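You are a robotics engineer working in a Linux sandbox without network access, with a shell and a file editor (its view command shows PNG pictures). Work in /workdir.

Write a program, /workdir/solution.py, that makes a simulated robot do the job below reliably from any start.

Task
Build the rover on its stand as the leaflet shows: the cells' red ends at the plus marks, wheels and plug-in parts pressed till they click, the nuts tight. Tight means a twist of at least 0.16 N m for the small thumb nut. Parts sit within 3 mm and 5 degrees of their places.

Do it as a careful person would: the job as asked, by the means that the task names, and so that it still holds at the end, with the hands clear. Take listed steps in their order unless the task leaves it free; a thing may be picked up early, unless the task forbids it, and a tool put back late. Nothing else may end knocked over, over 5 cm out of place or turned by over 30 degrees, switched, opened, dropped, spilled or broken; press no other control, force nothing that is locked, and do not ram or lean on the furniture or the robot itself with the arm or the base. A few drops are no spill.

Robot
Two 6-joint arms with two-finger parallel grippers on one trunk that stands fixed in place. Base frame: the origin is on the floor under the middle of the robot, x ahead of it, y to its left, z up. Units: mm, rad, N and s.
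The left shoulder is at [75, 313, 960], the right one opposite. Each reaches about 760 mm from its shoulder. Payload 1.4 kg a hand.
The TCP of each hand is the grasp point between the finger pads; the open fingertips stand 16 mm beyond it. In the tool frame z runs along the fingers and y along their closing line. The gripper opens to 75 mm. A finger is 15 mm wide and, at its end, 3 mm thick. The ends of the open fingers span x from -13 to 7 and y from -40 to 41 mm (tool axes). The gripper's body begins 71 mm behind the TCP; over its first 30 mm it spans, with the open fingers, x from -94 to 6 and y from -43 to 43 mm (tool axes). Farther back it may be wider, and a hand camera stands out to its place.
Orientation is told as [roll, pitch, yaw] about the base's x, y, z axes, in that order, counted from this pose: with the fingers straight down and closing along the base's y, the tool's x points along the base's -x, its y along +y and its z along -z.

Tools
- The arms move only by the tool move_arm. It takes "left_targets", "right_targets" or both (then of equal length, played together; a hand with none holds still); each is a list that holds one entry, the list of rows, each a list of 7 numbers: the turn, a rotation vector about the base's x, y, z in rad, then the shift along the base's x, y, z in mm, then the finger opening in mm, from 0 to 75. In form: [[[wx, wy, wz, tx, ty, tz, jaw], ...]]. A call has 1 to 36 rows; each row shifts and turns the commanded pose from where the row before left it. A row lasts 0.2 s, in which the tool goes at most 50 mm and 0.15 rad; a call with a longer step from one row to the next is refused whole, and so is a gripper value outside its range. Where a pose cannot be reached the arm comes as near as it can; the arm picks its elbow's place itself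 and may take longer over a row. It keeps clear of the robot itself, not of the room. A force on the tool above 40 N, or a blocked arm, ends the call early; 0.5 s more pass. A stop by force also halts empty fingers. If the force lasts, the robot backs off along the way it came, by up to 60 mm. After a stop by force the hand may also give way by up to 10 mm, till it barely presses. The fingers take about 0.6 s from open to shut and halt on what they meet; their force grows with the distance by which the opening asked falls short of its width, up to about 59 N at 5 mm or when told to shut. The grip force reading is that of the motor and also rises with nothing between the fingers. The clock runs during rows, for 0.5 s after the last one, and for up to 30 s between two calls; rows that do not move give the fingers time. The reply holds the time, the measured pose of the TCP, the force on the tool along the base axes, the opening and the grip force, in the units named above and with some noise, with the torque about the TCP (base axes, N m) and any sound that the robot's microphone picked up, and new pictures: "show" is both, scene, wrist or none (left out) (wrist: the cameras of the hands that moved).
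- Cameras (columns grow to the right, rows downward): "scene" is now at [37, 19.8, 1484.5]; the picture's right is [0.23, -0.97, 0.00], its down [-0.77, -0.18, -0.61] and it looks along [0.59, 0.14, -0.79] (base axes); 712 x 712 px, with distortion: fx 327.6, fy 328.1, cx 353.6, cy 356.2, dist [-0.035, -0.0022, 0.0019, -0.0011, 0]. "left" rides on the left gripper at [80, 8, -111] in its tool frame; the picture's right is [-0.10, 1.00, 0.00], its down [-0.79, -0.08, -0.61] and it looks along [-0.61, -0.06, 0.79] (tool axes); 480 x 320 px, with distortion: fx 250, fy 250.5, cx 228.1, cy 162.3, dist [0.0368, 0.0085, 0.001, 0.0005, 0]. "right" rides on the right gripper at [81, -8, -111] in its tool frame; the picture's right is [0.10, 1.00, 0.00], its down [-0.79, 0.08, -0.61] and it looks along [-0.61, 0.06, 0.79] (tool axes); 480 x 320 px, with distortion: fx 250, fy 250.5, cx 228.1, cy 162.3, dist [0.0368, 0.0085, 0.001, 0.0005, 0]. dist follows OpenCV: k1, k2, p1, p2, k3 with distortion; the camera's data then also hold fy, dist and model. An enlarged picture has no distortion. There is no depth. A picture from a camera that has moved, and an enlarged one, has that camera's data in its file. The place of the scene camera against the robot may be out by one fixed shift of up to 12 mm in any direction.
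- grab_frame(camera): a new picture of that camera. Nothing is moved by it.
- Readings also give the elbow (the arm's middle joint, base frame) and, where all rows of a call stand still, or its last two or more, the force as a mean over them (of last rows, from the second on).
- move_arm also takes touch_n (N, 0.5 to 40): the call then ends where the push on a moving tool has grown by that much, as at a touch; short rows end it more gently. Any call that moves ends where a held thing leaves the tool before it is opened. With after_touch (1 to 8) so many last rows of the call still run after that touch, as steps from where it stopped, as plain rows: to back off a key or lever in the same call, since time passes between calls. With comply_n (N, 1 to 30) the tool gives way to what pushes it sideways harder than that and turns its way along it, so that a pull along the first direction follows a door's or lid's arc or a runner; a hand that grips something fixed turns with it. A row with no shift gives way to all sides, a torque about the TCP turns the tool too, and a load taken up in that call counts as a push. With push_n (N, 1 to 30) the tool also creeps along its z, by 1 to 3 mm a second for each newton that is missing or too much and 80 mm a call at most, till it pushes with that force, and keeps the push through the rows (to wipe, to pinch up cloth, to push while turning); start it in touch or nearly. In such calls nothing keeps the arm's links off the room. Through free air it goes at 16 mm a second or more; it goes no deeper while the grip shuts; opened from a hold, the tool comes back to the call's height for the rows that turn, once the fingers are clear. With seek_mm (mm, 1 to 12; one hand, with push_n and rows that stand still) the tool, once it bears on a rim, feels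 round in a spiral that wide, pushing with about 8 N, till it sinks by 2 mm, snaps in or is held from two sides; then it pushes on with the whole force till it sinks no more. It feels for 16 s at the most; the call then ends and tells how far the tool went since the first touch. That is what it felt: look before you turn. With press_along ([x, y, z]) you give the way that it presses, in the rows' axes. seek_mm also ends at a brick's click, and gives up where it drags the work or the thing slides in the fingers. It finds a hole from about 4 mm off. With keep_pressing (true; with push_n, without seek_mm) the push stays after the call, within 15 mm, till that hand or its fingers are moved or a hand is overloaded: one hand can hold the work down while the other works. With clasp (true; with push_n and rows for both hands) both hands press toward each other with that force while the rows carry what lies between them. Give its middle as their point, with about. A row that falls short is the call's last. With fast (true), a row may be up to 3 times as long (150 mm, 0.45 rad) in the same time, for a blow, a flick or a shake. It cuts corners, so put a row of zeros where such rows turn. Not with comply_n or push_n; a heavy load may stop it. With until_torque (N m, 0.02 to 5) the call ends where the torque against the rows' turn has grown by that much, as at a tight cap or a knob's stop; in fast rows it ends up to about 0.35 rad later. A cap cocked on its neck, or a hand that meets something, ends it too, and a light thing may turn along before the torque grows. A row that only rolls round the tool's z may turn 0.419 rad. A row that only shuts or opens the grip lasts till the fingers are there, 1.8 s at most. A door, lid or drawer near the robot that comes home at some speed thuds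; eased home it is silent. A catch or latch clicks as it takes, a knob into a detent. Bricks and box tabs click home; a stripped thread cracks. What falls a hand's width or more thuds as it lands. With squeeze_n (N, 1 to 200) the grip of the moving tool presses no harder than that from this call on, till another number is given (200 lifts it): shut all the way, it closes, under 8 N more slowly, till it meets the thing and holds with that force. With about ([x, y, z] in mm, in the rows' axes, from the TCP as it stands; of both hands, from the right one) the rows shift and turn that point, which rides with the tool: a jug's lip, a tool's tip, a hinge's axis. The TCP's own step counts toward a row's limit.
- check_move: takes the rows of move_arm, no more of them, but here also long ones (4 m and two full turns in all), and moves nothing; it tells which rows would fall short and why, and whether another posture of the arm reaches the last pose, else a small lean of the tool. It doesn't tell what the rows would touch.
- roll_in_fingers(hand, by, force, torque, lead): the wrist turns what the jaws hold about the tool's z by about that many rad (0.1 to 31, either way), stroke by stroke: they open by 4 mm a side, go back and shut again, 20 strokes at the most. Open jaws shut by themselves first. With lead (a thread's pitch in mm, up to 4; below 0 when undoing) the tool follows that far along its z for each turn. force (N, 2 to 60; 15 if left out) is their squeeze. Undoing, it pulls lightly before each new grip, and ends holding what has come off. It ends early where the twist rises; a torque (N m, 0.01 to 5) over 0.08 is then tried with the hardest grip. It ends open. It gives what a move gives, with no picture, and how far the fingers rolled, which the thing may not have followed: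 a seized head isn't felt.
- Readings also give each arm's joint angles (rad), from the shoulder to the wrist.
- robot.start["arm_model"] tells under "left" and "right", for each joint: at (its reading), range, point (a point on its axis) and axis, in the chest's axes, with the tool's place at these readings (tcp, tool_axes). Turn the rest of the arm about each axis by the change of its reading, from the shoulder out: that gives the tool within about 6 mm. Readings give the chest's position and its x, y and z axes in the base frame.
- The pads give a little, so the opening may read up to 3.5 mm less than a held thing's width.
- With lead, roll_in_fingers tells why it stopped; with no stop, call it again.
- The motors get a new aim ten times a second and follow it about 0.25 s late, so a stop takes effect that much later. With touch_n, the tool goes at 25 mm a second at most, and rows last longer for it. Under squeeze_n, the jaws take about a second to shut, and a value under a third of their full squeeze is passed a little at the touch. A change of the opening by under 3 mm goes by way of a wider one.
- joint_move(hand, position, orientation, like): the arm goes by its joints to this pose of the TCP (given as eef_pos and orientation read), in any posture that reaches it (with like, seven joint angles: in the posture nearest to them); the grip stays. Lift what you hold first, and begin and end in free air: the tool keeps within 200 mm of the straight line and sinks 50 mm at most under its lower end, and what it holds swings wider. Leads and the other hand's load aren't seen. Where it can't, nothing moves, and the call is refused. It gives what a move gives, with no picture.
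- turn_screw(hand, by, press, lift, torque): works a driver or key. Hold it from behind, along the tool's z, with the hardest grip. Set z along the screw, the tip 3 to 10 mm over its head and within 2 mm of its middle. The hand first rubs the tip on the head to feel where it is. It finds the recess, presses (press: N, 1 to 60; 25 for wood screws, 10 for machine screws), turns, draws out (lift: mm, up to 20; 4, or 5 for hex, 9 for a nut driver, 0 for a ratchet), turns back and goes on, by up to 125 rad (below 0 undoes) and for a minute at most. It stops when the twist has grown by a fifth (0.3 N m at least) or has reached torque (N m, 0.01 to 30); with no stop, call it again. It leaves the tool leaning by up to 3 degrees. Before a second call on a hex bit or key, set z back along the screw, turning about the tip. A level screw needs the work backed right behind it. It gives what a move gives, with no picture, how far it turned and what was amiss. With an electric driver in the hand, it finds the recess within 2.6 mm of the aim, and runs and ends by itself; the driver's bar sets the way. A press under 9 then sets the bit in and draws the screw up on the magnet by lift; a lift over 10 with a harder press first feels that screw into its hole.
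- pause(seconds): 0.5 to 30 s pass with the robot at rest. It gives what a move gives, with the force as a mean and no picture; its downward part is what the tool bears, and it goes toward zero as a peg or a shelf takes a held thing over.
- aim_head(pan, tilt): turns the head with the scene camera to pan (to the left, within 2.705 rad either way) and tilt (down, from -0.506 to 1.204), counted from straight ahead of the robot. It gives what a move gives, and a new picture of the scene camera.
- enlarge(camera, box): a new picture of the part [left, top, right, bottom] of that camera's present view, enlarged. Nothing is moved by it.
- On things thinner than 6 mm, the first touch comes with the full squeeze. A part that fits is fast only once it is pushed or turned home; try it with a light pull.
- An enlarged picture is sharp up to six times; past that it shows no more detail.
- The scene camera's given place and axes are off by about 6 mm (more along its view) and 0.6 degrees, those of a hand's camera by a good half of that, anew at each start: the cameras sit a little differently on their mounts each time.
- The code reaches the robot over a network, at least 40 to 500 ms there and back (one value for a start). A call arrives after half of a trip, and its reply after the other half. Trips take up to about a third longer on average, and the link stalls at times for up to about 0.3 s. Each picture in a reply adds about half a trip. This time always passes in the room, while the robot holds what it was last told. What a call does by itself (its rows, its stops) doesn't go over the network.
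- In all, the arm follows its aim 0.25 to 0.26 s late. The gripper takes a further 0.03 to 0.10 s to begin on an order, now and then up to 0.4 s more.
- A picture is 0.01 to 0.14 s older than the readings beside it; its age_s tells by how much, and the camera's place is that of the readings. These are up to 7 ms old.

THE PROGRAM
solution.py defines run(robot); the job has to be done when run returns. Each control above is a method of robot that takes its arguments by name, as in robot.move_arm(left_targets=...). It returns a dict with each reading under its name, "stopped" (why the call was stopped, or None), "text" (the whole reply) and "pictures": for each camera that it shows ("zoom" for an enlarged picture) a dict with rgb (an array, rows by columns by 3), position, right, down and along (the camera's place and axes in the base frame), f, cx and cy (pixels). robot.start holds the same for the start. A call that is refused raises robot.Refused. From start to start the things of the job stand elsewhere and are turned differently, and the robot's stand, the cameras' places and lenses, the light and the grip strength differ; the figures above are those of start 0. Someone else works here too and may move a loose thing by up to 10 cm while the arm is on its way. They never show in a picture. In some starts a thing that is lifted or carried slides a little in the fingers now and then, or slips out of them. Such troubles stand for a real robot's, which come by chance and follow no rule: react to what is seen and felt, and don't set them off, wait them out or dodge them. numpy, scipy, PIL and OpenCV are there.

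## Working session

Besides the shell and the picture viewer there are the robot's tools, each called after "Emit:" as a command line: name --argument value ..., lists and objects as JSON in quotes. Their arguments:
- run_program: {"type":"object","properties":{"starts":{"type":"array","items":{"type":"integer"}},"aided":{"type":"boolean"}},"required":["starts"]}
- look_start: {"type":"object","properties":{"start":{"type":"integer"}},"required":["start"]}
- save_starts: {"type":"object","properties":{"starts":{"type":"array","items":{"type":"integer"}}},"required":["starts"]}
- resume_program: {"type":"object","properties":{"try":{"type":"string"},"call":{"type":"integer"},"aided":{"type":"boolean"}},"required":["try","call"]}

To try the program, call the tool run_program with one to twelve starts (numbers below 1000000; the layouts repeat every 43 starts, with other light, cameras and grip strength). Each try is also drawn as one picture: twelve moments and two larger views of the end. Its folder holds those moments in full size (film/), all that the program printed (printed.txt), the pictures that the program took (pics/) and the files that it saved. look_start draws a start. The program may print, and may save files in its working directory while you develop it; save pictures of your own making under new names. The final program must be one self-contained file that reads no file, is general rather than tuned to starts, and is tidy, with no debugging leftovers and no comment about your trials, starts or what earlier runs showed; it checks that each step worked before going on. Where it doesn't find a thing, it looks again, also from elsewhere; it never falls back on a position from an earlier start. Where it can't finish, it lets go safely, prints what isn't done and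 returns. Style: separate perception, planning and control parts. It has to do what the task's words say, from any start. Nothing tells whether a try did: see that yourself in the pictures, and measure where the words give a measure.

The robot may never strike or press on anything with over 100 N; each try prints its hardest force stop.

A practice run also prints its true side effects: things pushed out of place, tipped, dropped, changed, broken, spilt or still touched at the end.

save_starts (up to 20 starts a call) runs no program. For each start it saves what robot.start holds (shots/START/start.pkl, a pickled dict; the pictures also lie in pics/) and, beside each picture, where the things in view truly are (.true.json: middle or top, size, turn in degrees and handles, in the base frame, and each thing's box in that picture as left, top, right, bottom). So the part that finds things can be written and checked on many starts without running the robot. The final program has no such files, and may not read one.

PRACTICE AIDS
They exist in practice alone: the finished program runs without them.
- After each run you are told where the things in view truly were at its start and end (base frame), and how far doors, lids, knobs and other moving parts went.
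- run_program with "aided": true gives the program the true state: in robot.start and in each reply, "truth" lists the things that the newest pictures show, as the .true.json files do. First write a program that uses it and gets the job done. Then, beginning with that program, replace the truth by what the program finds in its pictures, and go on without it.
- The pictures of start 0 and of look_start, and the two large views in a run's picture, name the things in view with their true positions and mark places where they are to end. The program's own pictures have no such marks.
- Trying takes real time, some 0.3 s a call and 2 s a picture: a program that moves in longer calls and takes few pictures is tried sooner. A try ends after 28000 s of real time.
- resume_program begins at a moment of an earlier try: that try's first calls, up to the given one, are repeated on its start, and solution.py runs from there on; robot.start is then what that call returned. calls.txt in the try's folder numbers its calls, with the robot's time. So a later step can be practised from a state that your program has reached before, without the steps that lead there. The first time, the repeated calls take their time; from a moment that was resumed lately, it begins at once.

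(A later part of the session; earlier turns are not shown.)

```bash
cd /workdir; cat src/b_models.py
```

```text
from a_geometry import *


# ======================================================================
# The kit and the hand: shapes, colours, ways to hold each part, and the leaflet's steps
# ======================================================================

RED, BLACK, WHITE, HOLE = (180, 62, 56), (60, 60, 59), (232, 230, 222), (32, 20, 18)
MAT, WOOD, STEEL, BRASS = (48, 84, 64), (160, 137, 101), (160, 158, 150), (180, 132, 38)
TEAL, PURPLE, GREEN, BLUE = (42, 150, 142), (109, 59, 159), (50, 130, 66), (52, 84, 165)
ORANGE, YELLOW, NYLON, PLUG = (225, 119, 42), (235, 185, 32), (204, 201, 191), (38, 38, 38)

X, Y, Z = np.eye(3)
ALONG_Y, HALF_TURN = rot_x(-np.pi / 2), rot_z(np.pi)

CHASSIS_HEIGHT, BOARD_HEIGHT = 35.4, 10.0
POSTS = [(70, 0), (-16, 50), (-16, -50)]
POST_HEIGHT, DECK_LEVEL, DECK_THICKNESS = 39.5, 28.0, 5.0


def both_sides(solids):
    return solids + [Solid(s.points * [1, -1, 1], s.colour, s.plain, s.shiny) for s in solids]


def placed(solids, place=(0, 0, 0), axes=None):
    return [s.at(place, axes) for s in solids]


def keyed(half_x, half_y, cut):
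    """A rectangle with the corner cut off that keys a plug."""
    return [(half_x, -half_y), (half_x, half_y), (cut - half_x, half_y), (-half_x, half_y - cut), (-half_x, -half_y)]


def chassis_solids():
    """The chassis on its stand; z is 0 on the plate, and the rover's nose points along -x."""
    plate = rounded([(94, -66), (94, 66), (-52, 66), (-102, 48), (-102, -48), (-52, -66)], 8)
    solids = [prism(plate, -5, 0, RED), box(-100, 98.5, -54, 54, -CHASSIS_HEIGHT, 8.6 - CHASSIS_HEIGHT, (50, 45, 45)),
              cylinder(10.2, 0, 0.05, HOLE).at((-65, 0, 0)), prism(keyed(4.25, 18.25, 3.3), 0, 0.05, HOLE).at((-90, 0, 0))]
    for x in (-80, 80):
        solids += both_sides(placed([cylinder(3.5, 0, 0.05, (70, 30, 28), 16),
                                     cylinder(2, 0, 0.1, STEEL, 8, plain=True, shiny=True)], (x, 40, 0)))
    for x, y in POSTS:
        solids += placed([cylinder(2.85, 0, 30.2, (150, 45, 40), 12),
                          lathe([(2.85, 30.2), (2.85, 37.8), (2, POST_HEIGHT)], STEEL, 12, shiny=True)], (x, y, 0))
    cell_bay = [box(-9, 9, -32.2, 32.2, 0, 0.1, BLACK)] + both_sides(
        [box(-7.7, 7.7, 33.4, 36.3, 0, 13.8, BLACK), box(9.6, 12.2, 22.2, 27.7, 0, 9, BLACK),
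         box(-12.2, -9.6, 22.2, 27.7, 0, 9, BLACK)])
    plus = [box(-4.7, 4.7, -1.1, 1.1, 0, 0.1, WHITE), box(-1.1, 1.1, -4.7, 4.7, 0, 0.1, WHITE)]
    solids += placed(cell_bay, (-32, 0, 0)) + placed(cell_bay, (3, 0, 0))
    solids += placed(plus, (-35, -44, 0)) + placed(plus, (8, -44, 0))
    motor_bay = [box(-12.4, 12.4, 9.4, 62, 0, 0.1, BLACK), box(-12.5, 12.5, 6.7, 9.4, 0, 10.8, BLACK)]
    for s in (1, -1):
        motor_bay += [box(13.2 * s, 15.7 * s, 12.2, 21.7, 0, 10.6, BLACK), box(13.2 * s, 15.7 * s, 50.3, 62.4, 0, 10.6, BLACK),
                      box(6 * s, 15.6 * s, 62.6, 65.1, 0, 10.7, BLACK)]
    return solids + placed(both_sides(motor_bay), (39, 0, 0))


class Kind:
    """A type of part.

    pinches: (point between the pads, closing direction, width, cost) for each way to hold it.
    bites: (how far beyond the TCP that point lies, cost).
    axis: the axis about which it is round, if any. twins: further turns that map it onto itself.
    mark: the colour by which it is spotted. depth: how far it slides from first contact till it is home.
    push: the force in N with which it is first pressed, if it has to click.
    """

    def __init__(self, name, solids, pinches, mark, depth, push=0, axis=None, twins=(), bites=((11, 0), (13.5, 0.9))):
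        self.name, self.shape, self.pinches, self.mark, self.bites = name, Shape(solids), pinches, mark, bites
        self.depth, self.push, self.axis, self.twins = depth, push, axis, [np.eye(3), *twins]
        self.middle = (self.shape.points.min(axis=0) + self.shape.points.max(axis=0)) / 2
        self.radius = np.linalg.norm(self.shape.points - self.middle, axis=1).max()


def upright_pinches(x, heights, closing, width, cost=0.0):
    """Pinches one over the other: the higher, the less sure."""
    return [((x, 0, z), closing, width, cost + 0.25 * k) for k, z in enumerate(heights)]


CELL = Kind(
    "cell", placed([cylinder(8.85, -16.8, 32.5, TEAL), cylinder(8.85, -32.3, -16.8, (195, 54, 46)),
                    cylinder(7.3, 32, 32.6, STEEL, shiny=True)], axes=ALONG_Y),
    [((0, 0, 0), X, 18, 0), ((0, 11, 0), X, 18, 1.2), ((0, -11, 0), X, 18, 1.2), ((0, 0, 0), Y, 65, 2)],
    TEAL, 12, push=16, axis=Y, bites=((11, 0), (13, 0.5)))

MOTOR = Kind(
    "motor", [box(-12.5, 12.5, -22, 0, -12.5, 12.5, (170, 125, 35), shiny=True)] + placed(
        [cylinder(12.4, -51.8, -22, STEEL, shiny=True), cylinder(4.9, 0, 5.6, STEEL, 12, shiny=True),
         cylinder(2.5, 5.6, 16.4, STEEL, 12, shiny=True)], axes=ALONG_Y),
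    [((0, -26, 0), X, 25, 0), ((0, -26, 3), X, 25, 0.3)]
    + [((0, -30, 0), rot_y(a) @ X, 25, 0.5) for a in np.radians([-36, -30, -24, -18, -10, 10, 18, 24, 30, 36])],
    BRASS, 11, twins=[rot_y(k * np.pi / 2) for k in (1, 2, 3)], bites=((11, 0), (13.5, 0.5)))

WHEEL = Kind(
    "wheel", placed([lathe([(26, -9), (27.9, -7), (27.9, 7), (26, 9)], (48, 48, 48), 40),
                     cylinder(21, -9.1, 9.1, YELLOW, 32)], axes=ALONG_Y),
    [((0, 0, 0), X, 56, 0), ((0, 3, 0), X, 56, 1), ((0, -3, 0), X, 56, 1), ((0, 0, 20), Y, 18, 2)],
    YELLOW, 11, push=10, axis=Y, twins=[HALF_TURN], bites=((5, 0), (11, 0.5)))

SPACER = Kind(
    "spacer", [cylinder(6.2, -13.95, 13.95, (135, 122, 100), shiny=True), cylinder(6.18, -14, 14, STEEL, shiny=True),
               cylinder(3.3, -14.05, 14.05, (58, 55, 48), 16)],
    upright_pinches(0, (5, 8), X, 12) + [((3, 0, 0), Z, 28, 0.5)], STEEL, POST_HEIGHT, axis=Z, twins=[rot_x(np.pi)],
    bites=((9, 0), (11.5, 0.1), (14, 0.8)))

NUT = Kind(
    "nut", [cylinder(11.1, -6.5, 6.5, BRASS, shiny=True), cylinder(3.3, -6.55, 6.55, (60, 40, 15), 16)],
    upright_pinches(0, (1.5, 3, 4.5), X, 22.5) + [((4, 0, 0), Z, 13, 2)], BRASS, POST_HEIGHT - DECK_LEVEL - DECK_THICKNESS,
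    axis=Z, twins=[rot_x(np.pi)])

DECK = Kind(
    "deck", [prism(rounded([(84, -62), (84, 62), (-44, 62), (-44, -62)], 8), 0, DECK_THICKNESS, NYLON),
             prism(keyed(16.5, 21.6, 7), 5, 15, PLUG).at((20.2, 0, 0)), prism(keyed(8.5, 12.6, 6.4), 5, 15, PLUG).at((-28.7, 0, 0)),
             cylinder(9.45, 5, 15, PLUG).at((62.2, -41, 0))]
    + [cylinder(3.3, -0.05, 5.05, (58, 55, 48), 16).at((x, y, 0)) for x, y in POSTS],
    upright_pinches(20.2, (12.5, 14), Y, 43.2) + upright_pinches(20.2, (12.5, 14), X, 33, 0.1)
    + upright_pinches(-26.5, (12.5, 14), Y, 25.2, 1.5),
    NYLON, POST_HEIGHT - DECK_LEVEL)

LINE_SENSOR = Kind(
    "line sensor", [prism(keyed(4, 18, 3.3), 0, 9.5, PLUG), box(-6.9, 6.9, -22.9, 22.9, 9.5, 20.2, PURPLE)]
    + [box(1.6, 4.9, y - 1.65, y + 1.65, 20.2, 20.3, WHITE) for y in (-16, -8, 0, 8, 16)],
    upright_pinches(0, (16.5, 18), X, 14) + upright_pinches(0, (16.5, 18), Y, 46, 0.2)
    + [((x, 0, z), Y, 46, 1) for x in (-3.5, 3.5) for z in (12, 17)] + [((0, 0, 12), X, 14, 1)], PURPLE, 9.5, push=14)

CASTER = Kind(
    "caster", [lathe([(4, 0), (6, 2), (7.3, 4.5)], STEEL, 16, plain=True, shiny=True), cylinder(10, 4.5, 14.5, NYLON),
               lathe([(13.4, 14.5), (13.4, 25.5), (12.7, 26.2)], NYLON, 32)],
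    upright_pinches(0, (21, 22.5, 24), X, 27) + [((0, 0, 13.1), Z, 26.2, 1.5)], NYLON, 14.5, push=13, axis=Z)

MODULE = Kind(
    "control module", [prism(keyed(13, 18, 4.5), 0, 7.2, PLUG), box(-16.9, 16.9, -21.9, 21.9, 7.2, 16.5, GREEN),
                       box(-3.9, 10, -2.8, 11.1, 16.5, 17.7, BLACK), box(-5.3, 11.6, -4.3, 12.5, 16.5, 16.8, STEEL, shiny=True),
                       box(6.7, 15.6, -15.9, -7.9, 16.5, 19.3, STEEL, shiny=True),
                       box(-3.9, 0.2, -13.9, -9.9, 16.5, 18.4, (195, 54, 46))],
    upright_pinches(0, (13.5, 15), Y, 44) + upright_pinches(0, (13.5, 15), X, 34, 0.1) + [((0, 0, 10), Y, 44, 1)],
    GREEN, 7.2, push=16)

RANGER = Kind(
    "distance sensor", [prism(keyed(5, 10, 3.3), 0, 7.2, PLUG), box(-8.9, 8.9, -12.7, 12.7, 7.2, 14.4, BLUE),
                        box(3.1, 6, -21.8, 21.8, 15, 34.7, BLUE)]
    + both_sides(placed([cylinder(7.9, -7.85, 3.1, STEEL, shiny=True), cylinder(6.25, -7.95, -7.85, PLUG)],
                        (0, 12.5, 25.4), rot_y(np.pi / 2))),
    upright_pinches(2.5, (23, 27), Y, 43.6) + [((-1, 0, 25.4), Y, 43.6, 1)], BLUE, 7.2, push=16)

BEACON = Kind(
    "beacon", [cylinder(6.5, 0, 7, PLUG), cylinder(10.6, 7, 11.8, PLUG),
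               lathe([(10.4, 11.8), (10.4, 23.8), (9.7, 26.4), (7.8, 28.3), (5.2, 29)], ORANGE)],
    upright_pinches(0, (17, 20), X, 21) + [((0, 0, 14.5), Z, 29, 1.5)], ORANGE, 7, push=16, axis=Z)


class Seat:
    """Where a part belongs, in the chassis's frame, and the direction from which it comes."""

    def __init__(self, name, kind, place, axes=None, entry=Z):
        self.name, self.kind, self.pose, self.entry = name, kind, pose(place, axes), entry


ON_DECK = DECK_LEVEL + 7.8
POST_NAMES = ("rear", "left", "right")
STEPS = [
    Seat("rear cell", CELL, (3, 0, 9)), Seat("front cell", CELL, (-32, 0, 9)),
    Seat("line sensor", LINE_SENSOR, (-90, 0, -9.5)), Seat("caster", CASTER, (-65, 0, -14.5)),
    Seat("left motor", MOTOR, (39, 62, 12.5)), Seat("right motor", MOTOR, (39, -62, 12.5), HALF_TURN),
    Seat("left wheel", WHEEL, (39, 76.6, 12.5), entry=Y), Seat("right wheel", WHEEL, (39, -76.6, 12.5), HALF_TURN, -Y),
    *[Seat(name + " spacer", SPACER, (x, y, 14)) for name, (x, y) in zip(POST_NAMES, POSTS)],
    Seat("deck", DECK, (0, 0, DECK_LEVEL)),
    *[Seat(name + " nut", NUT, (x, y, DECK_LEVEL + DECK_THICKNESS + 6.5)) for name, (x, y) in zip(POST_NAMES, POSTS)],
    Seat("beacon", BEACON, (62.2, -41, ON_DECK)), Seat("distance sensor", RANGER, (-28.7, 0, ON_DECK)),
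    Seat("control module", MODULE, (20.2, 0, ON_DECK))]


class Tray:
    """A wooden board with nests for parts; z is 0 on its top. side is +1 left of the chassis."""

    def __init__(self, side, bounds, fittings, nests):
        self.side, self.bounds = side, bounds
        self.nests = [(kind, pose(place, axes)) for kind, place, axes in nests]
        rims = [rim.at((*at[:2, 3], 0), at[:3, :3]) for kind, at in self.nests for rim in NEST_RIMS.get(kind, [])]
        self.shape = Shape([box(*bounds, -BOARD_HEIGHT, 0, WOOD)] + fittings + rims)


def rim(x0, x1, y0, y1, height):
    return box(x0, x1, y0, y1, 0, height, (140, 115, 85), plain=True)


NEST_RIMS = {
    CELL: both_sides([rim(9.5, 15, 22, 28, 6), rim(-15, -9.5, 22, 28, 6)]),
    MOTOR: [rim(s * 13.2, s * 19, y0, y1, 8) for s in (1, -1) for y0, y1 in ((-50, -40), (-12, 3))],
    WHEEL: both_sides([rim(-17, 17, 9.5, 12.5, 8)]) + [rim(s * 20, s * 26, -9, 9, 8) for s in (1, -1)],
    LINE_SENSOR: [rim(-7.5, 7.5, -21.5, 21.5, 6)], MODULE: [rim(-17, 17, -22, 22, 5)],
    RANGER: [rim(-9, 9, -13, 13, 5)], BEACON: [rim(-7.5, 7.5, -7.5, 7.5, 5)]}

TRAYS = [
    Tray(+1, (-255, 44.3, -60, 179.7),
         placed([cylinder(14.9, 0, 16.7, (175, 152, 113)), cylinder(10.8, 16.7, 16.75, (85, 68, 45))], (-215.2, -5, 0))
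         + [cylinder(2.2, 0, 8, STEEL, 8, plain=True, shiny=True).at((0, y, 0)) for y in (0, 60, 120)],
         [(CELL, (-219, 119.6, 9), None), (CELL, (-164, 119.6, 9), None), (LINE_SENSOR, (-155, -5, 0), None),
          (MOTOR, (-85, 31.9, 12.5), None), (WHEEL, (-81.2, 130.1, 28), None)]),
    Tray(-1, (-104.8, 194.6, -144.8, 94.8), [],
         [(NUT, (0, y, 6.5), None) for y in (-60, 0, 60)]
         + [(MODULE, (57, 50, 0), None), (RANGER, (115, 50, 0), None), (BEACON, (167, 50, 0), None),
            (DECK, (91.8, -73.1, 12), None), (MOTOR, (-70, 13.2, 12.5), HALF_TURN), (WHEEL, (-53.8, -95.1, 28), HALF_TURN)])]

CHASSIS = Shape(chassis_solids())

# A finger's cross-sections in the tool frame: z, its span in x, and its span in y beyond half the opening.
FINGER_SECTIONS = np.array([(16, -5, 4.7, 0.3, 2.2), (14.3, -6.1, 6.3, -0.15, 2.45), (-13.35, -32.5, 6.3, 0.9, 7.5),
                            (-40.6, -57.2, 5.65, 3.2, 19.6), (-53.8, -86, 6.3, 3.3, 24.3), (-68, -88, 6.4, 3.9, 24.3)])
PINCH_POINT = np.array([0, 0, 11.0])
WIDEST_JAW = 75.0


def finger_shape(side):
    rings = [[(x, side * y, z) for x in (x0, x1) for y in (y0, y1)] for z, x0, x1, y0, y1 in FINGER_SECTIONS]
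    return Shape([Solid(a + b, (52, 52, 54)) for a, b in zip(rings, rings[1:])])


FINGERS = {side: finger_shape(side) for side in (1, -1)}
PALM = Shape([box(-94, 6, -43, 43, -100, -68, None, plain=True)])
```

```bash
cd /workdir; cat src/c_vision.py
```

```text
from b_models import *


# ======================================================================
# Perception: fitting the edges of known shapes to pictures
# ======================================================================

class View:
    """An undistorted picture with the place that the robot reports for its camera."""

    def __init__(self, picture):
        rgb = np.ascontiguousarray(picture["rgb"])
        self.f, self.centre = picture["f"], np.array([picture["cx"], picture["cy"]], float)
        if "dist" in picture:
            lens = np.array([[self.f, 0, picture["cx"]], [0, picture["fy"], picture["cy"]], [0, 0, 1]])
            ideal = lens.copy()
            ideal[1, 1] = self.f
            rgb = cv2.undistort(rgb, lens, np.asarray(picture["dist"], float), None, ideal)
        self.image = rgb
        self.size = np.array(rgb.shape[1::-1])
        u, _, v = np.linalg.svd(np.c_[picture["right"], picture["down"], picture["along"]])
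        self.reported = pose(picture["position"], u @ v)
        self.blurs = {}

    @classmethod
    def joined(cls, pictures, wide):
        """One view made of several enlargements of a wide view, all brought to its exposure."""
        views = [cls(p) for p in pictures]
        whole = views[0]
        low = np.min([v.rays((0, 0))[:2] for v in views], axis=0) * whole.f
        high = np.max([v.rays(v.size - 1)[:2] for v in views], axis=0) * whole.f
        size = (high - low).astype(int)
        image = np.zeros((size[1], size[0], 3), np.uint8)
        for v in views:
            scale = whole.f / v.f
            grid = np.stack(np.meshgrid(*(np.linspace(20, n - 20, 30) for n in v.size)), axis=-1)
            gain = np.median((wide.colours(wide.pixels(v.rays(grid)), 1.2) + 1) / (v.colours(grid, 6.0) + 1), axis=(0, 1))
            cv2.warpAffine(cv2.transform(v.image, np.diag(gain)), np.c_[scale * np.eye(2), -low - scale * v.centre], tuple(size), image,
                           borderMode=cv2.BORDER_TRANSPARENT)
        whole.image, whole.size, whole.centre = image, size, -low
        return whole

    def pixels(self, points):
        return self.f * points[..., :2] / np.maximum(points[..., 2:], 1.0) + self.centre

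    def rays(self, pixels):
        flat = (np.asarray(pixels, float) - self.centre) / self.f
        return np.concatenate([flat, np.ones(flat.shape[:-1] + (1,))], axis=-1)

    def holds(self, pixels, margin=0):
        return np.all((pixels >= margin) & (pixels <= self.size - 1 - margin), axis=-1)

    def colours(self, pixels, blur=0.0):
        """The picture's colours at an array of pixels of shape (rows, columns, 2)."""
        if blur not in self.blurs:
            self.blurs[blur] = cv2.GaussianBlur(self.image, (0, 0), blur) if blur else self.image
        return cv2.remap(self.blurs[blur], pixels.astype(np.float32), None, cv2.INTER_LINEAR,
                         borderMode=cv2.BORDER_REPLICATE).astype(np.float32)


class Body:
    """A shape at a pose: in the world, or in the camera's frame if it rides with the camera.

    spread is the covariance of (turn, shift) in which a fit may move it; None keeps it fixed.
    A body with weight 0 only hides others. Bodies with a leader move along with that one.
    """

    def __init__(self, shape, at, spread=None, riding=False, weight=1.0, leader=None):
        self.shape, self.pose, self.spread = shape, at, spread
        self.riding, self.weight, self.leader = riding, weight, leader
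        self.support, self.count, self.doubt = 0.0, 0, spread

    def seen_from(self, camera):
        return self.pose if self.riding else inverse(camera) @ self.pose


def spread(turns, shifts, axes=None):
    """A covariance of (turn, shift) from deviations in degrees and mm along the given axes."""
    deviation = np.r_[np.radians(np.broadcast_to(turns, 3)), np.broadcast_to(shifts, 3)]
    frame = np.kron(np.eye(2), np.eye(3) if axes is None else axes[:3, :3])
    return frame @ np.diag(np.maximum(deviation, 1e-5) ** 2) @ frame.T


def entries(rays, normals, offsets):
    """Where rays from the origin enter a convex solid, infinite for those that miss it, and by which face."""
    slope = rays @ normals.T + 1e-12
    reach = offsets / slope
    entry = np.where(slope < 0, reach, -np.inf)
    face = entry.argmax(axis=1)
    entry = entry[np.arange(len(rays)), face]
    return np.where((entry < np.where(slope > 0, reach, np.inf).min(axis=1)) & (entry > 0), entry, np.inf), face


def first_faces(view, T, shape, pixels, depth=None):
    """For each pixel the face of a shape that its ray meets first and before depth, or -1; lowers depth."""
    depth = np.full(len(pixels), np.inf) if depth is None else depth
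    rays, faces = view.rays(pixels), np.full(len(pixels), -1)
    points = apply(T, shape.points)
    corners = view.pixels(points)
    starts = [a for a, _ in shape.point_ranges]
    low, high = np.minimum.reduceat(corners, starts), np.maximum.reduceat(corners, starts)
    behind = np.minimum.reduceat(points[:, 2], starts) < 1
    low[behind], high[behind] = -np.inf, np.inf
    normals = shape.planes[:, :3] @ T[:3, :3].T
    offsets = normals @ T[:3, 3] - shape.planes[:, 3]
    u, v = pixels.T
    for k in np.flatnonzero(np.all((high >= pixels.min(axis=0)) & (low <= pixels.max(axis=0)), axis=1)):
        near = np.flatnonzero((u >= low[k, 0]) & (u <= high[k, 0]) & (v >= low[k, 1]) & (v <= high[k, 1]))
        if len(near):
            a, b = shape.face_ranges[k]
            entry, face = entries(rays[near], normals[a:b], offsets[a:b])
            hit = entry < depth[near]
            depth[near[hit]], faces[near[hit]] = entry[hit], face[hit] + a
    return faces


def cast(view, camera, bodies, pixels):
    """For each pixel: the depth and colour of the first surface that its ray meets, and whether it shines."""
    depth, colour, shiny = np.full(len(pixels), np.inf), np.full((len(pixels), 3), np.nan), np.zeros(len(pixels), bool)
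    for body in bodies if len(pixels) else ():
        shape, T = body.shape, body.seen_from(camera)
        faces = first_faces(view, T, shape, pixels, depth)
        hit = faces >= 0
        upward = shape.planes[faces[hit], :3] @ T[:3, :3].T @ camera[2, :3]
        colour[hit] = shape.colours[faces[hit]] * (0.62 + 0.38 * np.clip(upward, -0.3, 1))[:, None]
        shiny[hit] = shape.shiny[faces[hit]]
    return depth, colour, shiny


class Outline:
    """Points on the visible edges of some bodies, with the colours expected on both sides."""

    def __init__(self, view, camera, bodies, step, side):
        found = [self.on_edges(view, camera, body, i, step) for i, body in enumerate(bodies) if body.weight]
        self.body, self.ends, self.share, self.local, self.pixel, self.normal, depth = map(np.concatenate, zip(*found))
        offset = self.normal * side
        met, colour, shiny = cast(view, camera, bodies, np.vstack([self.pixel, self.pixel - offset, self.pixel + offset]))
        met, colour, shiny = met.reshape(3, -1), colour.reshape(3, -1, 3), shiny.reshape(3, -1)
        self.before, self.after, self.shiny = colour[1], colour[2], shiny[1] | shiny[2]
        contrast = np.linalg.norm(self.after - self.before, axis=1) / np.linalg.norm(self.after + self.before + 30, axis=1)
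        self.keep((met[0] > depth - 0.2) & (np.nan_to_num(contrast) > 0.09))

    def keep(self, chosen):
        for name, values in vars(self).items():
            setattr(self, name, values[chosen])

    @staticmethod
    def on_edges(view, camera, body, index, step):
        shape, T = body.shape, body.seen_from(camera)
        points = apply(T, shape.points)
        front = (shape.planes[:, :3] @ inverse(T)[:3, 3] + shape.planes[:, 3] > 0)[shape.sides]
        ends = shape.edges[(front[:, 0] != front[:, 1]) | (front[:, 0] & shape.sharp)]
        ends = ends[points[ends, 2].min(axis=1) > 15]
        corners = view.pixels(points)[ends]
        inside = np.all((corners.max(axis=1) > 0) & (corners.min(axis=1) < view.size), axis=1)
        ends, corners = ends[inside], corners[inside]
        along = corners[:, 1] - corners[:, 0]
        lengths = np.minimum(np.linalg.norm(along, axis=1), 2000)
        total = np.cumsum(lengths)
        marks = np.arange(step / 2, total[-1] if len(total) else 0, step)
        edge = np.searchsorted(total, marks)
        share = 1 - (total[edge] - marks) / lengths[edge]
        local = shape.points[ends[edge, 0]] * (1 - share[:, None]) + shape.points[ends[edge, 1]] * share[:, None]
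        seen = apply(T, local)
        pixel = view.pixels(seen)
        good = view.holds(pixel, 3)
        normal = unit(along[edge] @ [[0, 1], [-1, 0]])
        return [v[good] for v in (np.full(len(edge), index), ends[edge], share, local, pixel, normal, seen[:, 2])]

    def light(self, view):
        """Scale the expected colours to the picture's brightness and cast."""
        seen = view.colours(np.stack([self.pixel - 3 * self.normal, self.pixel + 3 * self.normal]), 1.0)
        gain = (seen.mean(axis=(0, 1)) + 5) / (np.mean(self.before + self.after, axis=0) / 2 + 5)
        gain = np.clip(gain / gain.mean(), 0.9, 1.1) * gain.mean()
        self.before, self.after = self.before * gain, self.after * gain

    def likeness(self, before, after):
        """From 0 to 1: how well colour steps, an array for each point, match the expected ones."""
        wanted = (self.after - self.before)[:, None]
        step = after - before
        size = np.linalg.norm(step, axis=2) + 1e-3
        agreement = np.sum(step * unit(wanted), axis=2) / size
        agreement = np.where(self.shiny[:, None], np.maximum(agreement, 0.75), np.maximum(agreement, 0))
        strength = size / (size + 0.25 * np.linalg.norm(wanted, axis=2) + 3)
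        miss = 0
        for seen, expected in ((before, self.before), (after, self.after)):
            ratio = np.log((seen + 20) / (expected[:, None] + 20))
            level = ratio.mean(axis=2, keepdims=True)
            miss = miss + np.sum((ratio - level) ** 2, axis=2) / 0.3 + level[..., 0] ** 2 / 1.2
        return agreement ** 2 * strength / (1 + miss * np.where(self.shiny, 0.3, 1.0)[:, None])

    def search(self, view, reach, blur):
        """For each point the three likeliest edges along its normal: their offsets and likeness."""
        pace = blur / 2 if blur > 1 else 0.5
        n = int(np.ceil(reach / pace)) + 4
        offsets = np.arange(-n, n + 1) * pace
        line = self.pixel[:, None] + offsets[:, None] * self.normal[:, None]
        tangent = (self.normal @ [[0, 1], [-1, 0]])[:, None] * max(1.2, blur)
        profile = sum(view.colours(line + k * tangent, blur) for k in (-1, 0, 1)) / 3
        slope = np.linalg.norm(profile[:, 4:-2] - profile[:, 2:-4], axis=2)
        left, middle, right = slope[:, :-2], slope[:, 1:-1], slope[:, 2:]
        peak = (middle > left) & (middle >= right) & view.holds(line[:, 4:-4], 2)
        score = self.likeness(profile[:, 1:-7], profile[:, 7:-1]) * peak
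        place = offsets[4:-4] + pace * np.where(peak, 0.5 * (left - right) / np.minimum(left - 2 * middle + right, -1e-6), 0)
        best = np.argsort(-score, axis=1)[:, :3]
        return np.take_along_axis(place, best, 1), np.take_along_axis(score, best, 1)

    def best_shift(self, view, reach, chosen=slice(None)):
        """The shift in pixels that lays the chosen points best on the picture's edges, and how well."""
        pace = max(1.5, reach / 14)
        grid = np.arange(-reach, reach + 0.1, pace)
        shifts = np.stack(np.meshgrid(grid, grid), axis=-1).reshape(-1, 2)
        shifts = shifts[np.linalg.norm(shifts, axis=1) <= reach * 1.1]
        part = object.__new__(Outline)
        vars(part).update(vars(self))
        part.keep(chosen)
        part.keep(slice(None, None, 1 + len(part.pixel) // 250))
        if not len(part.pixel):
            return np.zeros(2), 0.0
        at, across = part.pixel[:, None] + shifts, part.normal[:, None] * max(1.5, pace * 0.8)
        blur = round(pace * 0.5, 1)
        score = part.likeness(view.colours(at - across, blur), view.colours(at + across, blur)).mean(axis=0)
        best = np.argmax(score * (1 - 0.1 * np.sum(shifts ** 2, axis=1) / reach ** 2))
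        return shifts[best], score[best]


class Fit:
    """Moves a camera and the loose bodies before it until their edges lie on those of the views."""

    EDGE_NOISE = 0.8

    def __init__(self, views, camera, camera_spread, bodies):
        self.views, self.bodies = views, bodies
        self.eye = Body(None, camera, camera_spread)
        self.free = [b for b in [self.eye] + bodies if b.spread is not None]
        self.priors = [(b.pose, np.linalg.inv(b.spread)) for b in self.free]
        self.outlines = []

    @property
    def camera(self):
        return self.eye.pose

    def slide(self, reach, body=None):
        """Coarse search: turn the camera, or shift one body, to the best place within reach pixels."""
        view = self.views[0]
        outline = Outline(view, self.camera, self.bodies, 6, 2)
        moving = [i for i, b in enumerate(self.bodies) if (body in (b, b.leader) if body else not b.riding)]
        if len(outline.pixel) < 5:
            return self
        outline.light(view)
        du, dv = outline.best_shift(view, reach, np.isin(outline.body, moving))[0] / view.f
        if body is None:
            self.eye.pose = self.camera @ pose(axes=turn([dv, -du, 0]))
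        else:
            shift = np.array([du, dv, 0]) * body.seen_from(self.camera)[2, 3]
            self.move(body, np.r_[0, 0, 0, shift if body.riding else self.camera[:3, :3] @ shift])
        return self

    def move(self, body, step):
        origin = body.pose[:3, 3]
        change = pose(origin + step[3:], turn(step[:3])) @ pose(-origin)
        for other in [self.eye] + self.bodies:
            if body in (other, other.leader):
                other.pose = change @ other.pose

    def refine(self, reaches=(12, 6, 3, 2)):
        for reach in reaches:
            blur = 2.0 if reach > 10 else 1.2 if reach > 5 else 0.6
            self.outlines = []
            for view in self.views:
                outline = Outline(view, self.camera, self.bodies, 5 if reach < 5 else 8, 1 + blur)
                if len(outline.pixel) >= 5:
                    outline.light(view)
                    outline.offsets, outline.scores = outline.search(view, reach + 1, blur)
                    self.outlines.append((view, outline))
            if not self.outlines:
                break
            for scale in np.geomspace(reach * 0.7, max(reach * 0.2, 0.7), 4):
                self.descend(scale)
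        self.judge()
        return self

    def residuals(self, view, outline, scale):
        """For each point: how far it lies from its edge, its weight, and its place before the camera."""
        frames = np.array([b.seen_from(self.camera) for b in self.bodies])[outline.body]
        seen = np.einsum("nij,nj->ni", frames[:, :3, :3], outline.local) + frames[:, :3, 3]
        moved = np.sum((view.pixels(seen) - outline.pixel) * outline.normal, axis=1)
        gaps = outline.offsets - moved[:, None]
        weights = outline.scores / (1 + (gaps / scale) ** 2) ** 2
        best = weights.argmax(axis=1)[:, None]
        return np.take_along_axis(gaps, best, 1)[:, 0], np.take_along_axis(weights, best, 1)[:, 0], seen

    def descend(self, scale):
        size = 6 * len(self.free)
        matrix, vector = np.zeros((size, size)), np.zeros(size)
        for view, outline in self.outlines:
            gap, weight, seen = self.residuals(view, outline, scale)
            weight = weight * np.array([b.weight for b in self.bodies])[outline.body] / max(self.EDGE_NOISE, scale) ** 2
            slope = np.c_[outline.normal, -np.sum(outline.normal * seen[:, :2], axis=1) / seen[:, 2]] * view.f / seen[:, 2:]
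            world, world_slope = apply(self.camera, seen), slope @ self.camera[:3, :3].T
            jacobian = np.zeros((len(gap), size))
            for k, free in enumerate(self.free):
                if free is self.eye:
                    moves, sign = [not b.riding for b in self.bodies], -1
                else:
                    moves, sign = [free in (b, b.leader) for b in self.bodies], 1
                rows = np.array(moves)[outline.body]
                point, g = (seen[rows], slope[rows]) if free.riding else (world[rows], world_slope[rows])
                jacobian[rows, 6 * k:6 * k + 6] = sign * np.c_[np.cross(point - free.pose[:3, 3], g), g]
            matrix += jacobian.T @ (jacobian * weight[:, None])
            vector += jacobian.T @ (gap * weight)
        for k, (free, (expected, firmness)) in enumerate(zip(self.free, self.priors)):
            block = slice(6 * k, 6 * k + 6)
            matrix[block, block] += firmness
            vector[block] += firmness @ difference(expected, free.pose)
        doubt = np.linalg.inv(matrix)
        step = doubt @ vector
        for k, free in enumerate(self.free):
            block = slice(6 * k, 6 * k + 6)
            self.move(free, step[block])
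            free.doubt = doubt[block, block]

    def judge(self):
        """Tell each body how many edge points it showed and what share of them the pictures bear out."""
        owners, hits = [np.zeros(0, int)], [np.zeros(0, bool)]
        for view, outline in self.outlines:
            gap, weight, _ = self.residuals(view, outline, 2.0)
            owners.append(outline.body)
            hits.append((np.abs(gap) < 1.2 + view.f / 1500) & (weight > 0.1))
        owners, hits = np.concatenate(owners), np.concatenate(hits)
        for index, body in enumerate(self.bodies):
            own = hits[owners == index]
            body.count, body.support = len(own), own.sum() / (len(own) + 2)
        fixed = hits[~np.array([b.riding for b in self.bodies], bool)[owners]]
        self.eye.count, self.eye.support = len(fixed), fixed.sum() / (len(fixed) + 2)
```

```bash
cd /workdir; cat src/d_bench.py
```

```text
from c_vision import *


# ======================================================================
# Perception: what lies where on the bench
# ======================================================================

class Trouble(Exception):
    """A step did not work."""


class Part(Body):
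    """A part of the kit.

    seat is set once it is mounted. A level part rests flat on one surface; a rough one has only been made out from afar.
    """

    def __init__(self, kind, at, level=True, rough=False, merit=0.0):
        super().__init__(kind.shape, at)
        self.kind, self.seat, self.level, self.rough, self.merit = kind, None, level, rough, merit

    @property
    def freedom(self):
        return spread((1, 1, 4), (3, 3, 0.7)) if self.level else spread(6, 3)

    @property
    def middle(self):
        return apply(self.pose, self.kind.middle)


def tint(rgb):
    """Hue and saturation as log ratios, and the log of the brightness."""
    logs = np.log(np.asarray(rgb, np.float32) + 12)
    level = logs.mean(axis=-1)
    return logs - level[..., None], level


@functools.cache
def resting_turns(kind):
    """The turns in which a part can rest on a level surface, without repeats."""
    hulls = [ConvexHull(s.points) for s in kind.shape.solids]
    weight = np.average([h.points.mean(axis=0) for h in hulls], axis=0, weights=[h.volume for h in hulls])
    points = kind.shape.points - weight
    downs = []
    for down in sorted(ConvexHull(points).equations[:, :3], key=lambda n: -abs(n[2])):
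        level = Rotation.align_vectors([-Z], [down])[0].as_matrix()
        tipped = unit(np.array([(0.16 * np.cos(a), 0.16 * np.sin(a), -1) for a in np.arange(8) * np.pi / 4])) @ level
        if (points @ tipped.T).max(axis=0).min() < (points @ down).max() - 0.05:
            continue
        same = [t @ down for t in kind.twins]
        if not any(length(d - s) < 0.2 if kind.axis is None else abs((d - s) @ kind.axis) < 0.1
                   for d, _ in downs for s in same):
            downs.append((down, level))
    return [level for _, level in downs]


class Bench:
    """The known things, in a frame near the robot's base frame in which the mat is level."""

    def __init__(self, chassis):
        self.chassis = Body(CHASSIS, chassis)
        self.level = chassis[2, 3] - CHASSIS_HEIGHT
        self.mat = Body(Shape([box(-900, 900, -1200, 1200, -5, 0, MAT, plain=True)]),
                        pose((*chassis[:2, 3], self.level)), weight=0)
        self.trays, self.obstacles, self.parts, self.refuted = [], [], [], []
        self.front = chassis[0, 3] - 110

    def fixtures(self):
        return [self.mat, self.chassis] + self.trays

    def bodies(self, without=()):
        return [b for b in self.fixtures() + self.parts if b not in without]

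    def loose(self, kind):
        return [p for p in self.parts if p.kind is kind and p.seat is None]

    def filled(self, seat):
        return any(p.seat is seat for p in self.parts)

    def lose(self, part):
        self.parts.remove(part)
        if part.rough:
            self.refuted.append(part)

    def lacking(self):
        kinds = [seat.kind for seat in STEPS]
        for part in self.parts:
            kinds.remove(part.kind)
        return kinds

    def floors(self, place, reach):
        """The heights of the surfaces that lie within reach of a place."""
        levels, covered = [], False
        for body in [p for p in self.parts if p.kind is DECK] + [self.chassis] + self.trays:
            corners = body.shape.solids[0].points
            local = apply(inverse(body.pose), place)[:2]
            outside = np.max([corners.min(axis=0)[:2] - local, local - corners.max(axis=0)[:2]])
            if outside < reach and not covered:
                levels.append(body.pose[2, 3] + corners[:, 2].max())
            covered |= outside < -reach
        return levels + [self.level] * (not covered)

    def top_view(self, view, camera, height, half=(300, 700), cell=2.0):
        """The picture laid flat on a level plane round the chassis, and the place of each of its cells."""
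        x, y = np.meshgrid(np.arange(-half[0], half[0], cell), np.arange(-half[1], half[1], cell), indexing="ij")
        places = np.stack([x + self.chassis.pose[0, 3], y + self.chassis.pose[1, 3], np.full(x.shape, height)], axis=-1)
        pixels = view.pixels(apply(inverse(camera), places))
        return view.colours(pixels, 1.2) * view.holds(pixels)[..., None], places


class Survey:
    """Finds the chassis, the trays, the nested parts and the big obstacles with the head's camera."""

    AIMS = [(0, 1.0), (0, 0.75), (0.6, 0.9), (-0.6, 0.9), (0, 1.2)]
    AREA = np.array([(x, y, z) for x in (-230, 230) for y in (-480, 510) for z in (-35, 10)])
    TILE = 142

    def __init__(self, robot):
        self.robot = robot
        self.wide = self.camera = None

    def enlarged(self, points):
        """A sharp view of the region round some points."""
        pixels = np.clip(self.wide.pixels(apply(inverse(self.camera), points)), 0, self.wide.size)
        low, high = pixels.min(axis=0), pixels.max(axis=0)
        counts = np.maximum(np.ceil((high - low) / (self.TILE - 8)), 1).astype(int)
        pictures = []
        for tile in np.ndindex(*counts):
            middle = low + (high - low) * (np.array(tile) + 0.5) / counts
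            corner = np.clip(middle - self.TILE / 2, 0, self.wide.size - self.TILE).astype(int)
            reply = self.robot.enlarge(camera="scene", box=[*corner.tolist(), *(corner + self.TILE).tolist()])
            pictures.append(reply["pictures"]["zoom"])
        return View.joined(pictures, self.wide)

    def whole(self, bench):
        return self.enlarged(self.AREA + bench.chassis.pose[:3, 3])

    def run(self):
        """Returns the bench and the view in which it was found."""
        for pan, tilt in self.AIMS:
            self.wide = View(self.robot.aim_head(pan=pan, tilt=tilt)["pictures"]["scene"])
            for guess in self.red_plates():
                self.camera = self.wide.reported
                view = self.enlarged(self.AREA + guess)
                bench = self.find_chassis(view, guess)
                if bench:
                    self.find_trays(view, bench)
                    self.find_obstacles(bench)
                    return bench, view
        raise Trouble("the chassis is nowhere to be seen")

    def again(self, bench):
        """A new view of the bench, from which the loose parts that have gone are struck off."""
        view = self.whole(bench)
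        self.camera = Fit([view], self.camera, spread(0.1, 1), bench.fixtures()).refine((6, 3, 2)).camera
        bench.parts = [p for p in bench.parts if p.seat or still_there(view, self.camera, bench, p).support > 0.3]
        return view

    def red_plates(self):
        """The places of the largest red patches, taken to be as large as the chassis."""
        r, g, b = np.moveaxis(self.wide.image.astype(float), 2, 0)
        red = ((r > 2.3 * g) & (r > 2.0 * b) & (g < 1.5 * b) & (r > 50)).astype(np.uint8)
        patches = [cv2.convexHull(c) for c in cv2.findContours(red, cv2.RETR_EXTERNAL, cv2.CHAIN_APPROX_SIMPLE)[0]]
        plate = ConvexHull(CHASSIS.solids[0].points[:, :2]).volume
        for patch in sorted(patches, key=cv2.contourArea, reverse=True)[:2]:
            rays = self.wide.rays(patch[:, 0]) @ self.wide.reported[:3, :3].T
            if cv2.contourArea(patch) > 500 and rays[:, 2].max() < -0.2:
                flat = rays / -rays[:, 2:]
                drop = np.sqrt(plate / ConvexHull(flat[:, :2]).volume)
                yield self.wide.reported[:3, 3] + drop * (flat.min(axis=0) + flat.max(axis=0)) / 2

    def find_chassis(self, view, guess):
        for yaw in np.radians([0, 10, -10, 20, -20]):
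            bench = Bench(pose(guess, rot_z(yaw)))
            chassis = Body(CHASSIS, bench.chassis.pose, spread((0, 0, 6), 30))
            fit = Fit([view], self.wide.reported, spread((0.6, 0.6, 0), 0), [chassis, bench.mat])
            fit.slide(40, chassis).refine((24, 16, 12, 6, 3, 2))
            if chassis.support > 0.5:
                self.camera = fit.camera
                return Bench(chassis.pose)
        return None

    def find_trays(self, view, bench):
        colours, places = bench.top_view(view, self.camera, bench.level + BOARD_HEIGHT)
        wooden = np.float32(np.linalg.norm(tint(colours)[0] - tint(WOOD)[0], axis=2) < 0.25) * (colours[..., 0] > 45)
        cell, across = places[1, 0, 0] - places[0, 0, 0], places[..., 1] - bench.chassis.pose[1, 3]
        for tray in TRAYS:
            x0, x1, y0, y1 = tray.bounds
            size = np.array([y1 - y0, x1 - x0]) / cell
            inner, outer = (cv2.boxFilter(wooden, -1, tuple((size + rim).astype(int)), normalize=False,
                                          borderType=cv2.BORDER_CONSTANT) for rim in (0, 16))
            score = (2 * inner - outer) * (np.abs(across * tray.side - 230) < 150)
            middle = places[np.unravel_index(score.argmax(), score.shape)]
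            tries = []
            for yaw in heading(bench.chassis.pose) + np.radians([0, 3, -3, 7, -7]):
                at = pose(middle, rot_z(yaw)) @ pose((-(x0 + x1) / 2, -(y0 + y1) / 2, 0))
                board = Body(tray.shape, at, spread((0, 0, 4), (10, 10, 0)))
                nested = [Body(kind.shape, at @ nest, leader=board) for kind, nest in tray.nests]
                fit = Fit([view], self.camera, spread(0.1, 1.5), [board, *nested, *bench.fixtures()])
                fit.slide(20, board).refine((16, 12, 6, 3, 2))
                tries.append((np.median([b.support for b in [board] + nested]), board.pose, fit.camera))
                if tries[-1][0] > 0.6:
                    break
            support, at, camera = max(tries, key=lambda t: t[0])
            if support > 0.35:
                self.camera = camera
                bench.trays.append(Body(tray.shape, at))
                bench.parts += [Part(kind, at @ nest) for kind, nest in tray.nests]
        fits = [still_there(view, self.camera, bench, p) for p in bench.parts]
        bench.parts = [Part(p.kind, fit.pose) for p, fit in zip(bench.parts, fits) if fit.support > 0.45]

    def find_obstacles(self, bench):
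        """Wall off the leaflet behind the chassis and the orange cloth beside the trays."""
        colours, places = bench.top_view(self.wide, self.camera, bench.level, (450, 900))
        if bench.trays:
            wood = np.vstack([apply(b.pose, b.shape.solids[0].points[4:] * 0.8) for b in bench.trays])
            colours = colours * WOOD / np.median(self.wide.colours(self.wide.pixels(apply(inverse(self.camera), wood))[None], 1.2)[0], axis=0)
        hue, level = tint(colours)
        x0, y0 = bench.chassis.pose[:2, 3]
        green = (np.linalg.norm(hue - tint(MAT)[0], axis=2) < 0.2) & (np.abs(places[..., 1] - y0) < 400)
        bench.front = np.min(places[green.sum(axis=1) > 50, 0, 0], initial=bench.front)
        pale = (np.linalg.norm(hue, axis=2) < 0.17) & (level > tint(WOOD)[1] - 0.3)
        for tray in bench.trays:
            corners, local = tray.shape.solids[0].points[:, :2], apply(inverse(tray.pose), places)[..., :2]
            pale &= np.any((local < corners.min(axis=0) - 25) | (local > corners.max(axis=0) + 25), axis=2)
        pale = cv2.morphologyEx(np.uint8(pale & (places[..., 0] > x0 + 110)), cv2.MORPH_OPEN, np.ones((5, 21)))
        solids = []
        for y in np.arange(y0 - 360, y0 + 360, 30):
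            strip = places[(pale > 0) & (np.abs(places[..., 1] - y - 15) < 15)]
            if len(strip):
                solids.append(box(strip[:, 0].min() - 5, x0 + 600, y, y + 30, bench.level, bench.level + 300, WHITE))
        cloth = np.uint8(np.linalg.norm(hue - tint(ORANGE)[0], axis=2) < 0.3)
        cloth = cv2.morphologyEx(cloth, cv2.MORPH_OPEN, np.ones((17, 17)))
        for patch in cv2.findContours(cloth, cv2.RETR_EXTERNAL, cv2.CHAIN_APPROX_SIMPLE)[0]:
            corners = cv2.approxPolyDP(cv2.convexHull(patch), 2, True)[:, 0]
            solids.append(prism(places[corners[:, 1], corners[:, 0], :2], bench.level, bench.level + 55, ORANGE))
        bench.obstacles = [Body(Shape([s]), np.eye(4), weight=0) for s in solids]


def still_there(view, camera, bench, part):
    """A part fitted where it was last seen."""
    body = Body(part.shape, part.pose, spread((0.5, 0.5, 3), (2, 2, 0.2)))
    Fit([view], camera, None, [body] + hiding(bench.bodies([part]), part.middle, 150)).refine((6, 3, 2))
    return body


def hiding(bodies, place, reach):
    """Copies of the bodies near a place that only hide things."""
    return [Body(b.shape, b.pose, riding=b.riding, weight=0) for b in bodies
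            if b.riding or not isinstance(b, Part) or length(b.middle - place) < reach + b.kind.radius]


def resemblance(hue, level, colour, darker=0.3):
    """From 0 to 1: how like a colour each pixel is; shade may make it darker."""
    wanted_hue, wanted_level = tint(colour)
    off_hue = np.sum((hue - wanted_hue) ** 2, axis=-1) / (0.13 + 0.17 * np.linalg.norm(wanted_hue, axis=-1)) ** 2
    off_level = np.maximum(np.maximum(level - wanted_level - 0.3, wanted_level - darker - level), 0) / 0.25
    return np.exp(-(off_hue + off_level ** 2) / 2)


class Search:
    """Looks in one view for parts that lie anywhere on the bench, whichever way up."""

    def __init__(self, view, camera, bench, hand=()):
        self.view, self.camera, self.bench, self.hand = view, camera, bench, list(hand)
        self.shrink = max(1.0, view.f / (camera[2, 3] - bench.level) * 0.8)
        small = cv2.resize(view.image, None, fx=1 / self.shrink, fy=1 / self.shrink, interpolation=cv2.INTER_AREA)
        self.size = np.array(small.shape[1::-1])
        expected, known = self.painted()
        small = small / self.light(small, expected, known)
        self.hue, self.level = tint(small)
        green = np.linalg.norm(self.hue - tint(MAT)[0], axis=2) < 0.25
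        mat = resemblance(self.hue, self.level, np.median(small[green], axis=0) if green.sum() > 2000 else MAT, 0.8)
        wood = resemblance(self.hue, self.level, WOOD, 0.8) ** 2
        on_mat = cv2.morphologyEx(np.uint8(mat > 0.6), cv2.MORPH_OPEN, np.ones((7, 7))) | np.all(expected == WOOD, axis=2)
        inside = np.zeros(known.shape, np.uint8)
        if on_mat.any():
            cv2.fillConvexPoly(inside, cv2.convexHull(cv2.findNonZero(on_mat)), 1)
        things = resemblance(self.hue, self.level, expected, 0.8) * np.any(expected != MAT, axis=2) * np.any(expected != WOOD, axis=2)
        self.explained = np.max([mat, wood, cv2.dilate(np.float32(things), np.ones((3, 3))), known, 1 - inside], axis=0)

    def painted(self):
        """A rough picture of the known things, and the pixels of which nothing can be expected."""
        expected, known = np.full((*self.size[::-1], 3), MAT, np.uint8), np.zeros(self.size[::-1], np.uint8)
        for body in self.bench.bodies([self.bench.mat]) + self.bench.obstacles + self.hand:
            for solid in body.shape.solids:
                points = apply(body.seen_from(self.camera), solid.points)
                if points[:, 2].min() > 5:
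                    outline = cv2.convexHull(np.int32(np.round(self.view.pixels(points) / self.shrink)))
                    if solid.shiny or not body.weight or isinstance(body, Part):
                        cv2.fillConvexPoly(known, outline, 1)
                    elif not solid.plain:
                        cv2.fillConvexPoly(expected, outline, solid.colour)
        return expected, cv2.dilate(known, np.ones((5, 5)))

    @staticmethod
    def light(small, expected, known):
        """The picture's brightness and cast, from the trays or else the mat."""
        for colour in (WOOD, MAT):
            seen = small[np.all(expected == colour, axis=2) & (known == 0)]
            seen = seen[np.linalg.norm(tint(seen)[0] - tint(colour)[0], axis=1) < 0.35]
            if len(seen) > 2000:
                return np.maximum(np.median(seen, axis=0) / colour, 0.2).astype(np.float32)
        return np.ones(3, np.float32)

    def ray(self, cell):
        return self.camera[:3, :3] @ self.view.rays((np.asarray(cell) + 0.5) * self.shrink - 0.5)

    def met(self, cell, height):
        """Where the ray through a cell of the small picture reaches a height."""
        ray = self.ray(cell)
        return self.camera[:3, 3] + ray * (height - self.camera[2, 3]) / min(ray[2], -0.05)

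    def cell_of(self, points):
        return (self.view.pixels(apply(inverse(self.camera), points)) + 0.5) / self.shrink - 0.5

    def spots(self, kind):
        """Cells at which the part's colour shows and no known thing accounts for it."""
        odd = np.float32(np.maximum(resemblance(self.hue, self.level, kind.mark, 0.6) - self.explained, 0))
        odd = cv2.morphologyEx(odd, cv2.MORPH_OPEN, np.ones((2, 2)))
        scale = self.view.f / length(self.met(self.size / 2, self.bench.level) - self.camera[:3, 3]) / self.shrink
        size = max(0.3 * kind.radius * scale, 2)
        score = cv2.GaussianBlur(odd, (0, 0), size) - cv2.GaussianBlur(odd, (0, 0), 3 * size)
        for _ in range(8):
            cell = np.unravel_index(score.argmax(), score.shape)[::-1]
            if score[cell[::-1]] < 0.03:
                return
            yield cell
            cv2.circle(score, tuple(map(int, cell)), int(3 * size), 0, -1)

    def evidence(self, kind, at, reach):
        """How much better a part explains the colours than what is known: in all, for each cell, and at which shift."""
        corners = self.cell_of(apply(at, kind.shape.points))
        low, high = np.floor(corners.min(axis=0)).astype(int), np.ceil(corners.max(axis=0)).astype(int) + 1
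        if np.any(high - low > self.size) or np.any(high < 0) or np.any(low > self.size):
            return 0.0, 0.0, np.zeros(2)
        cells = np.stack(np.meshgrid(np.arange(low[0], high[0]), np.arange(low[1], high[1])), axis=-1)
        faces = first_faces(self.view, inverse(self.camera) @ at, kind.shape, (cells.reshape(-1, 2) + 0.5) * self.shrink - 0.5)
        mirrors_floor = kind.shape.shiny & (kind.shape.planes[:, :3] @ at[2, :3] < 0.3)
        solids = np.where((faces < 0) | mirrors_floor[faces], -1, kind.shape.owner[faces]).reshape(cells.shape[:2])
        rows, columns = (np.clip(np.arange(a - reach, b + reach), 0, n - 1) for a, b, n in zip(low[::-1], high[::-1], self.size[::-1]))
        window = np.ix_(rows, columns)
        hue, level, explained = self.hue[window], self.level[window], self.explained[window]
        total = np.zeros((2 * reach + 1,) * 2, np.float32)
        for k in np.unique(solids[solids >= 0]):
            gain = resemblance(hue, level, kind.shape.solids[k].colour, 0.6) - explained
            total += cv2.matchTemplate(np.float32(gain), np.float32(solids == k), cv2.TM_CCORR)
        best = np.unravel_index(total.argmax(), total.shape)
        return total[best], total[best] / max((solids >= 0).sum(), 1), np.array(best[::-1]) - reach

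    def guesses(self, kind, cell):
        """Resting poses at a spot, the likeliest first."""
        floor = self.bench.floors(self.met(cell, self.bench.level + 15), 0)[0]
        rated = []
        for rest in resting_turns(kind):
            heights = (kind.shape.points - kind.middle) @ rest[2]
            middle = self.met(cell, floor + 0.8 * np.ptp(heights))
            middle[2] = floor - heights.min()
            reach = int((0.5 * kind.radius + 2) * self.view.f / length(middle - self.camera[:3, 3]) / self.shrink)
            upright = kind.axis is not None and abs(rest[2] @ kind.axis) > 0.99
            turned = []
            for yaw in [0] if upright else np.radians(np.arange(0, 360, 15)):
                axes = rot_z(yaw) @ rest
                total, each, shift = self.evidence(kind, pose(middle - axes @ kind.middle, axes), reach)
                at = pose(self.met(self.cell_of(middle) + shift, middle[2]) - axes @ kind.middle, axes)
                turned.append((each * max(total, 0) ** 0.5, at))
            rated += [t for k, t in enumerate(turned) if t[0] >= max(turned[k - 1][0], turned[(k + 1) % len(turned)][0])]
        rated.sort(key=lambda r: -r[0])
        return [at for score, at in rated[:8] if score > max(0.4 * rated[0][0], 1.5)]

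    def settled(self, kind, at):
        """The guess fitted as lying level on each surface near it, and as leaning if things are near."""
        eye, middle = self.camera[:3, 3], apply(at, kind.middle)
        bottom = apply(at, kind.shape.points)[:, 2].min()
        others = hiding(self.bench.bodies(), middle, 60) + self.hand
        floors = self.bench.floors(middle, kind.radius)
        crowded = len(floors) > 1 or floors[0] > self.bench.level + 1
        for floor, level in itertools.product(floors, (True, False)):
            if not level and not (len(floors) > 1 or crowded and self.hand):
                continue
            start = shifted(at, (middle - eye) * (floor - bottom) / (middle - eye)[2])
            body = Body(kind.shape, start, spread((1.5, 1.5, 10), (4, 4, 0.5)) if level else spread(10, (4, 4, 2)))
            Fit([self.view], self.camera, None, [body] + others).refine((8, 4, 3, 2))
            total, each, _ = self.evidence(kind, body.pose, 0)
            gap = abs(apply(body.pose, kind.shape.points)[:, 2].min() - floor)
            borne = min(abs(floor - f) for f in self.bench.floors(apply(body.pose, kind.middle), 2)) < 1
            upright = (-0.25 * (not self.hand) if kind is SPACER else 0.15) * (body.pose[2, 2] > 0.9)
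            merit = body.support * body.count / (body.count + 10) + each + upright - 0.03 * gap
            yield total, Part(kind, body.pose, level, True, merit - (0.06 if not level else 0 if borne else 0.3))

    def candidates(self, kind, wanted=lambda place: True):
        """The ways in which the best spot can be read as a part of this kind, the likeliest first."""
        found = [[]]
        for cell in self.spots(kind):
            if wanted(self.met(cell, self.bench.level + 15)):
                fits = [f for at in self.guesses(kind, cell) for f in self.settled(kind, at)]
                found.append([p for total, p in sorted(fits, key=lambda f: -f[1].merit * max(f[0], 0) ** 0.1) if p.merit > 0.8])
                if found[-1] and found[-1][0].merit > 1.35:
                    break
        return max(found, key=lambda parts: parts[0].merit if parts else 0)

    def complete(self):
        """Look for every part that the bench lacks; the big ones first, as they hide the small ones."""
        for kind in sorted(self.bench.lacking(), key=lambda k: (k is SPACER, -k.radius)):
            refuted = [p.middle for p in self.bench.refuted if p.kind is kind]
            for part in self.candidates(kind, lambda place: all(length(place - r) > 20 for r in refuted))[:1]:
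                self.bench.parts.append(part)
                outline = cv2.convexHull(np.int32(np.round(self.cell_of(apply(part.pose, kind.shape.points)))))
                cv2.fillConvexPoly(self.explained, outline, 1)
                cv2.polylines(self.explained, [outline], True, 1, 3)
                note("found", kind.name, part.middle, part.pose[2, 2], part.level, part.merit)
```

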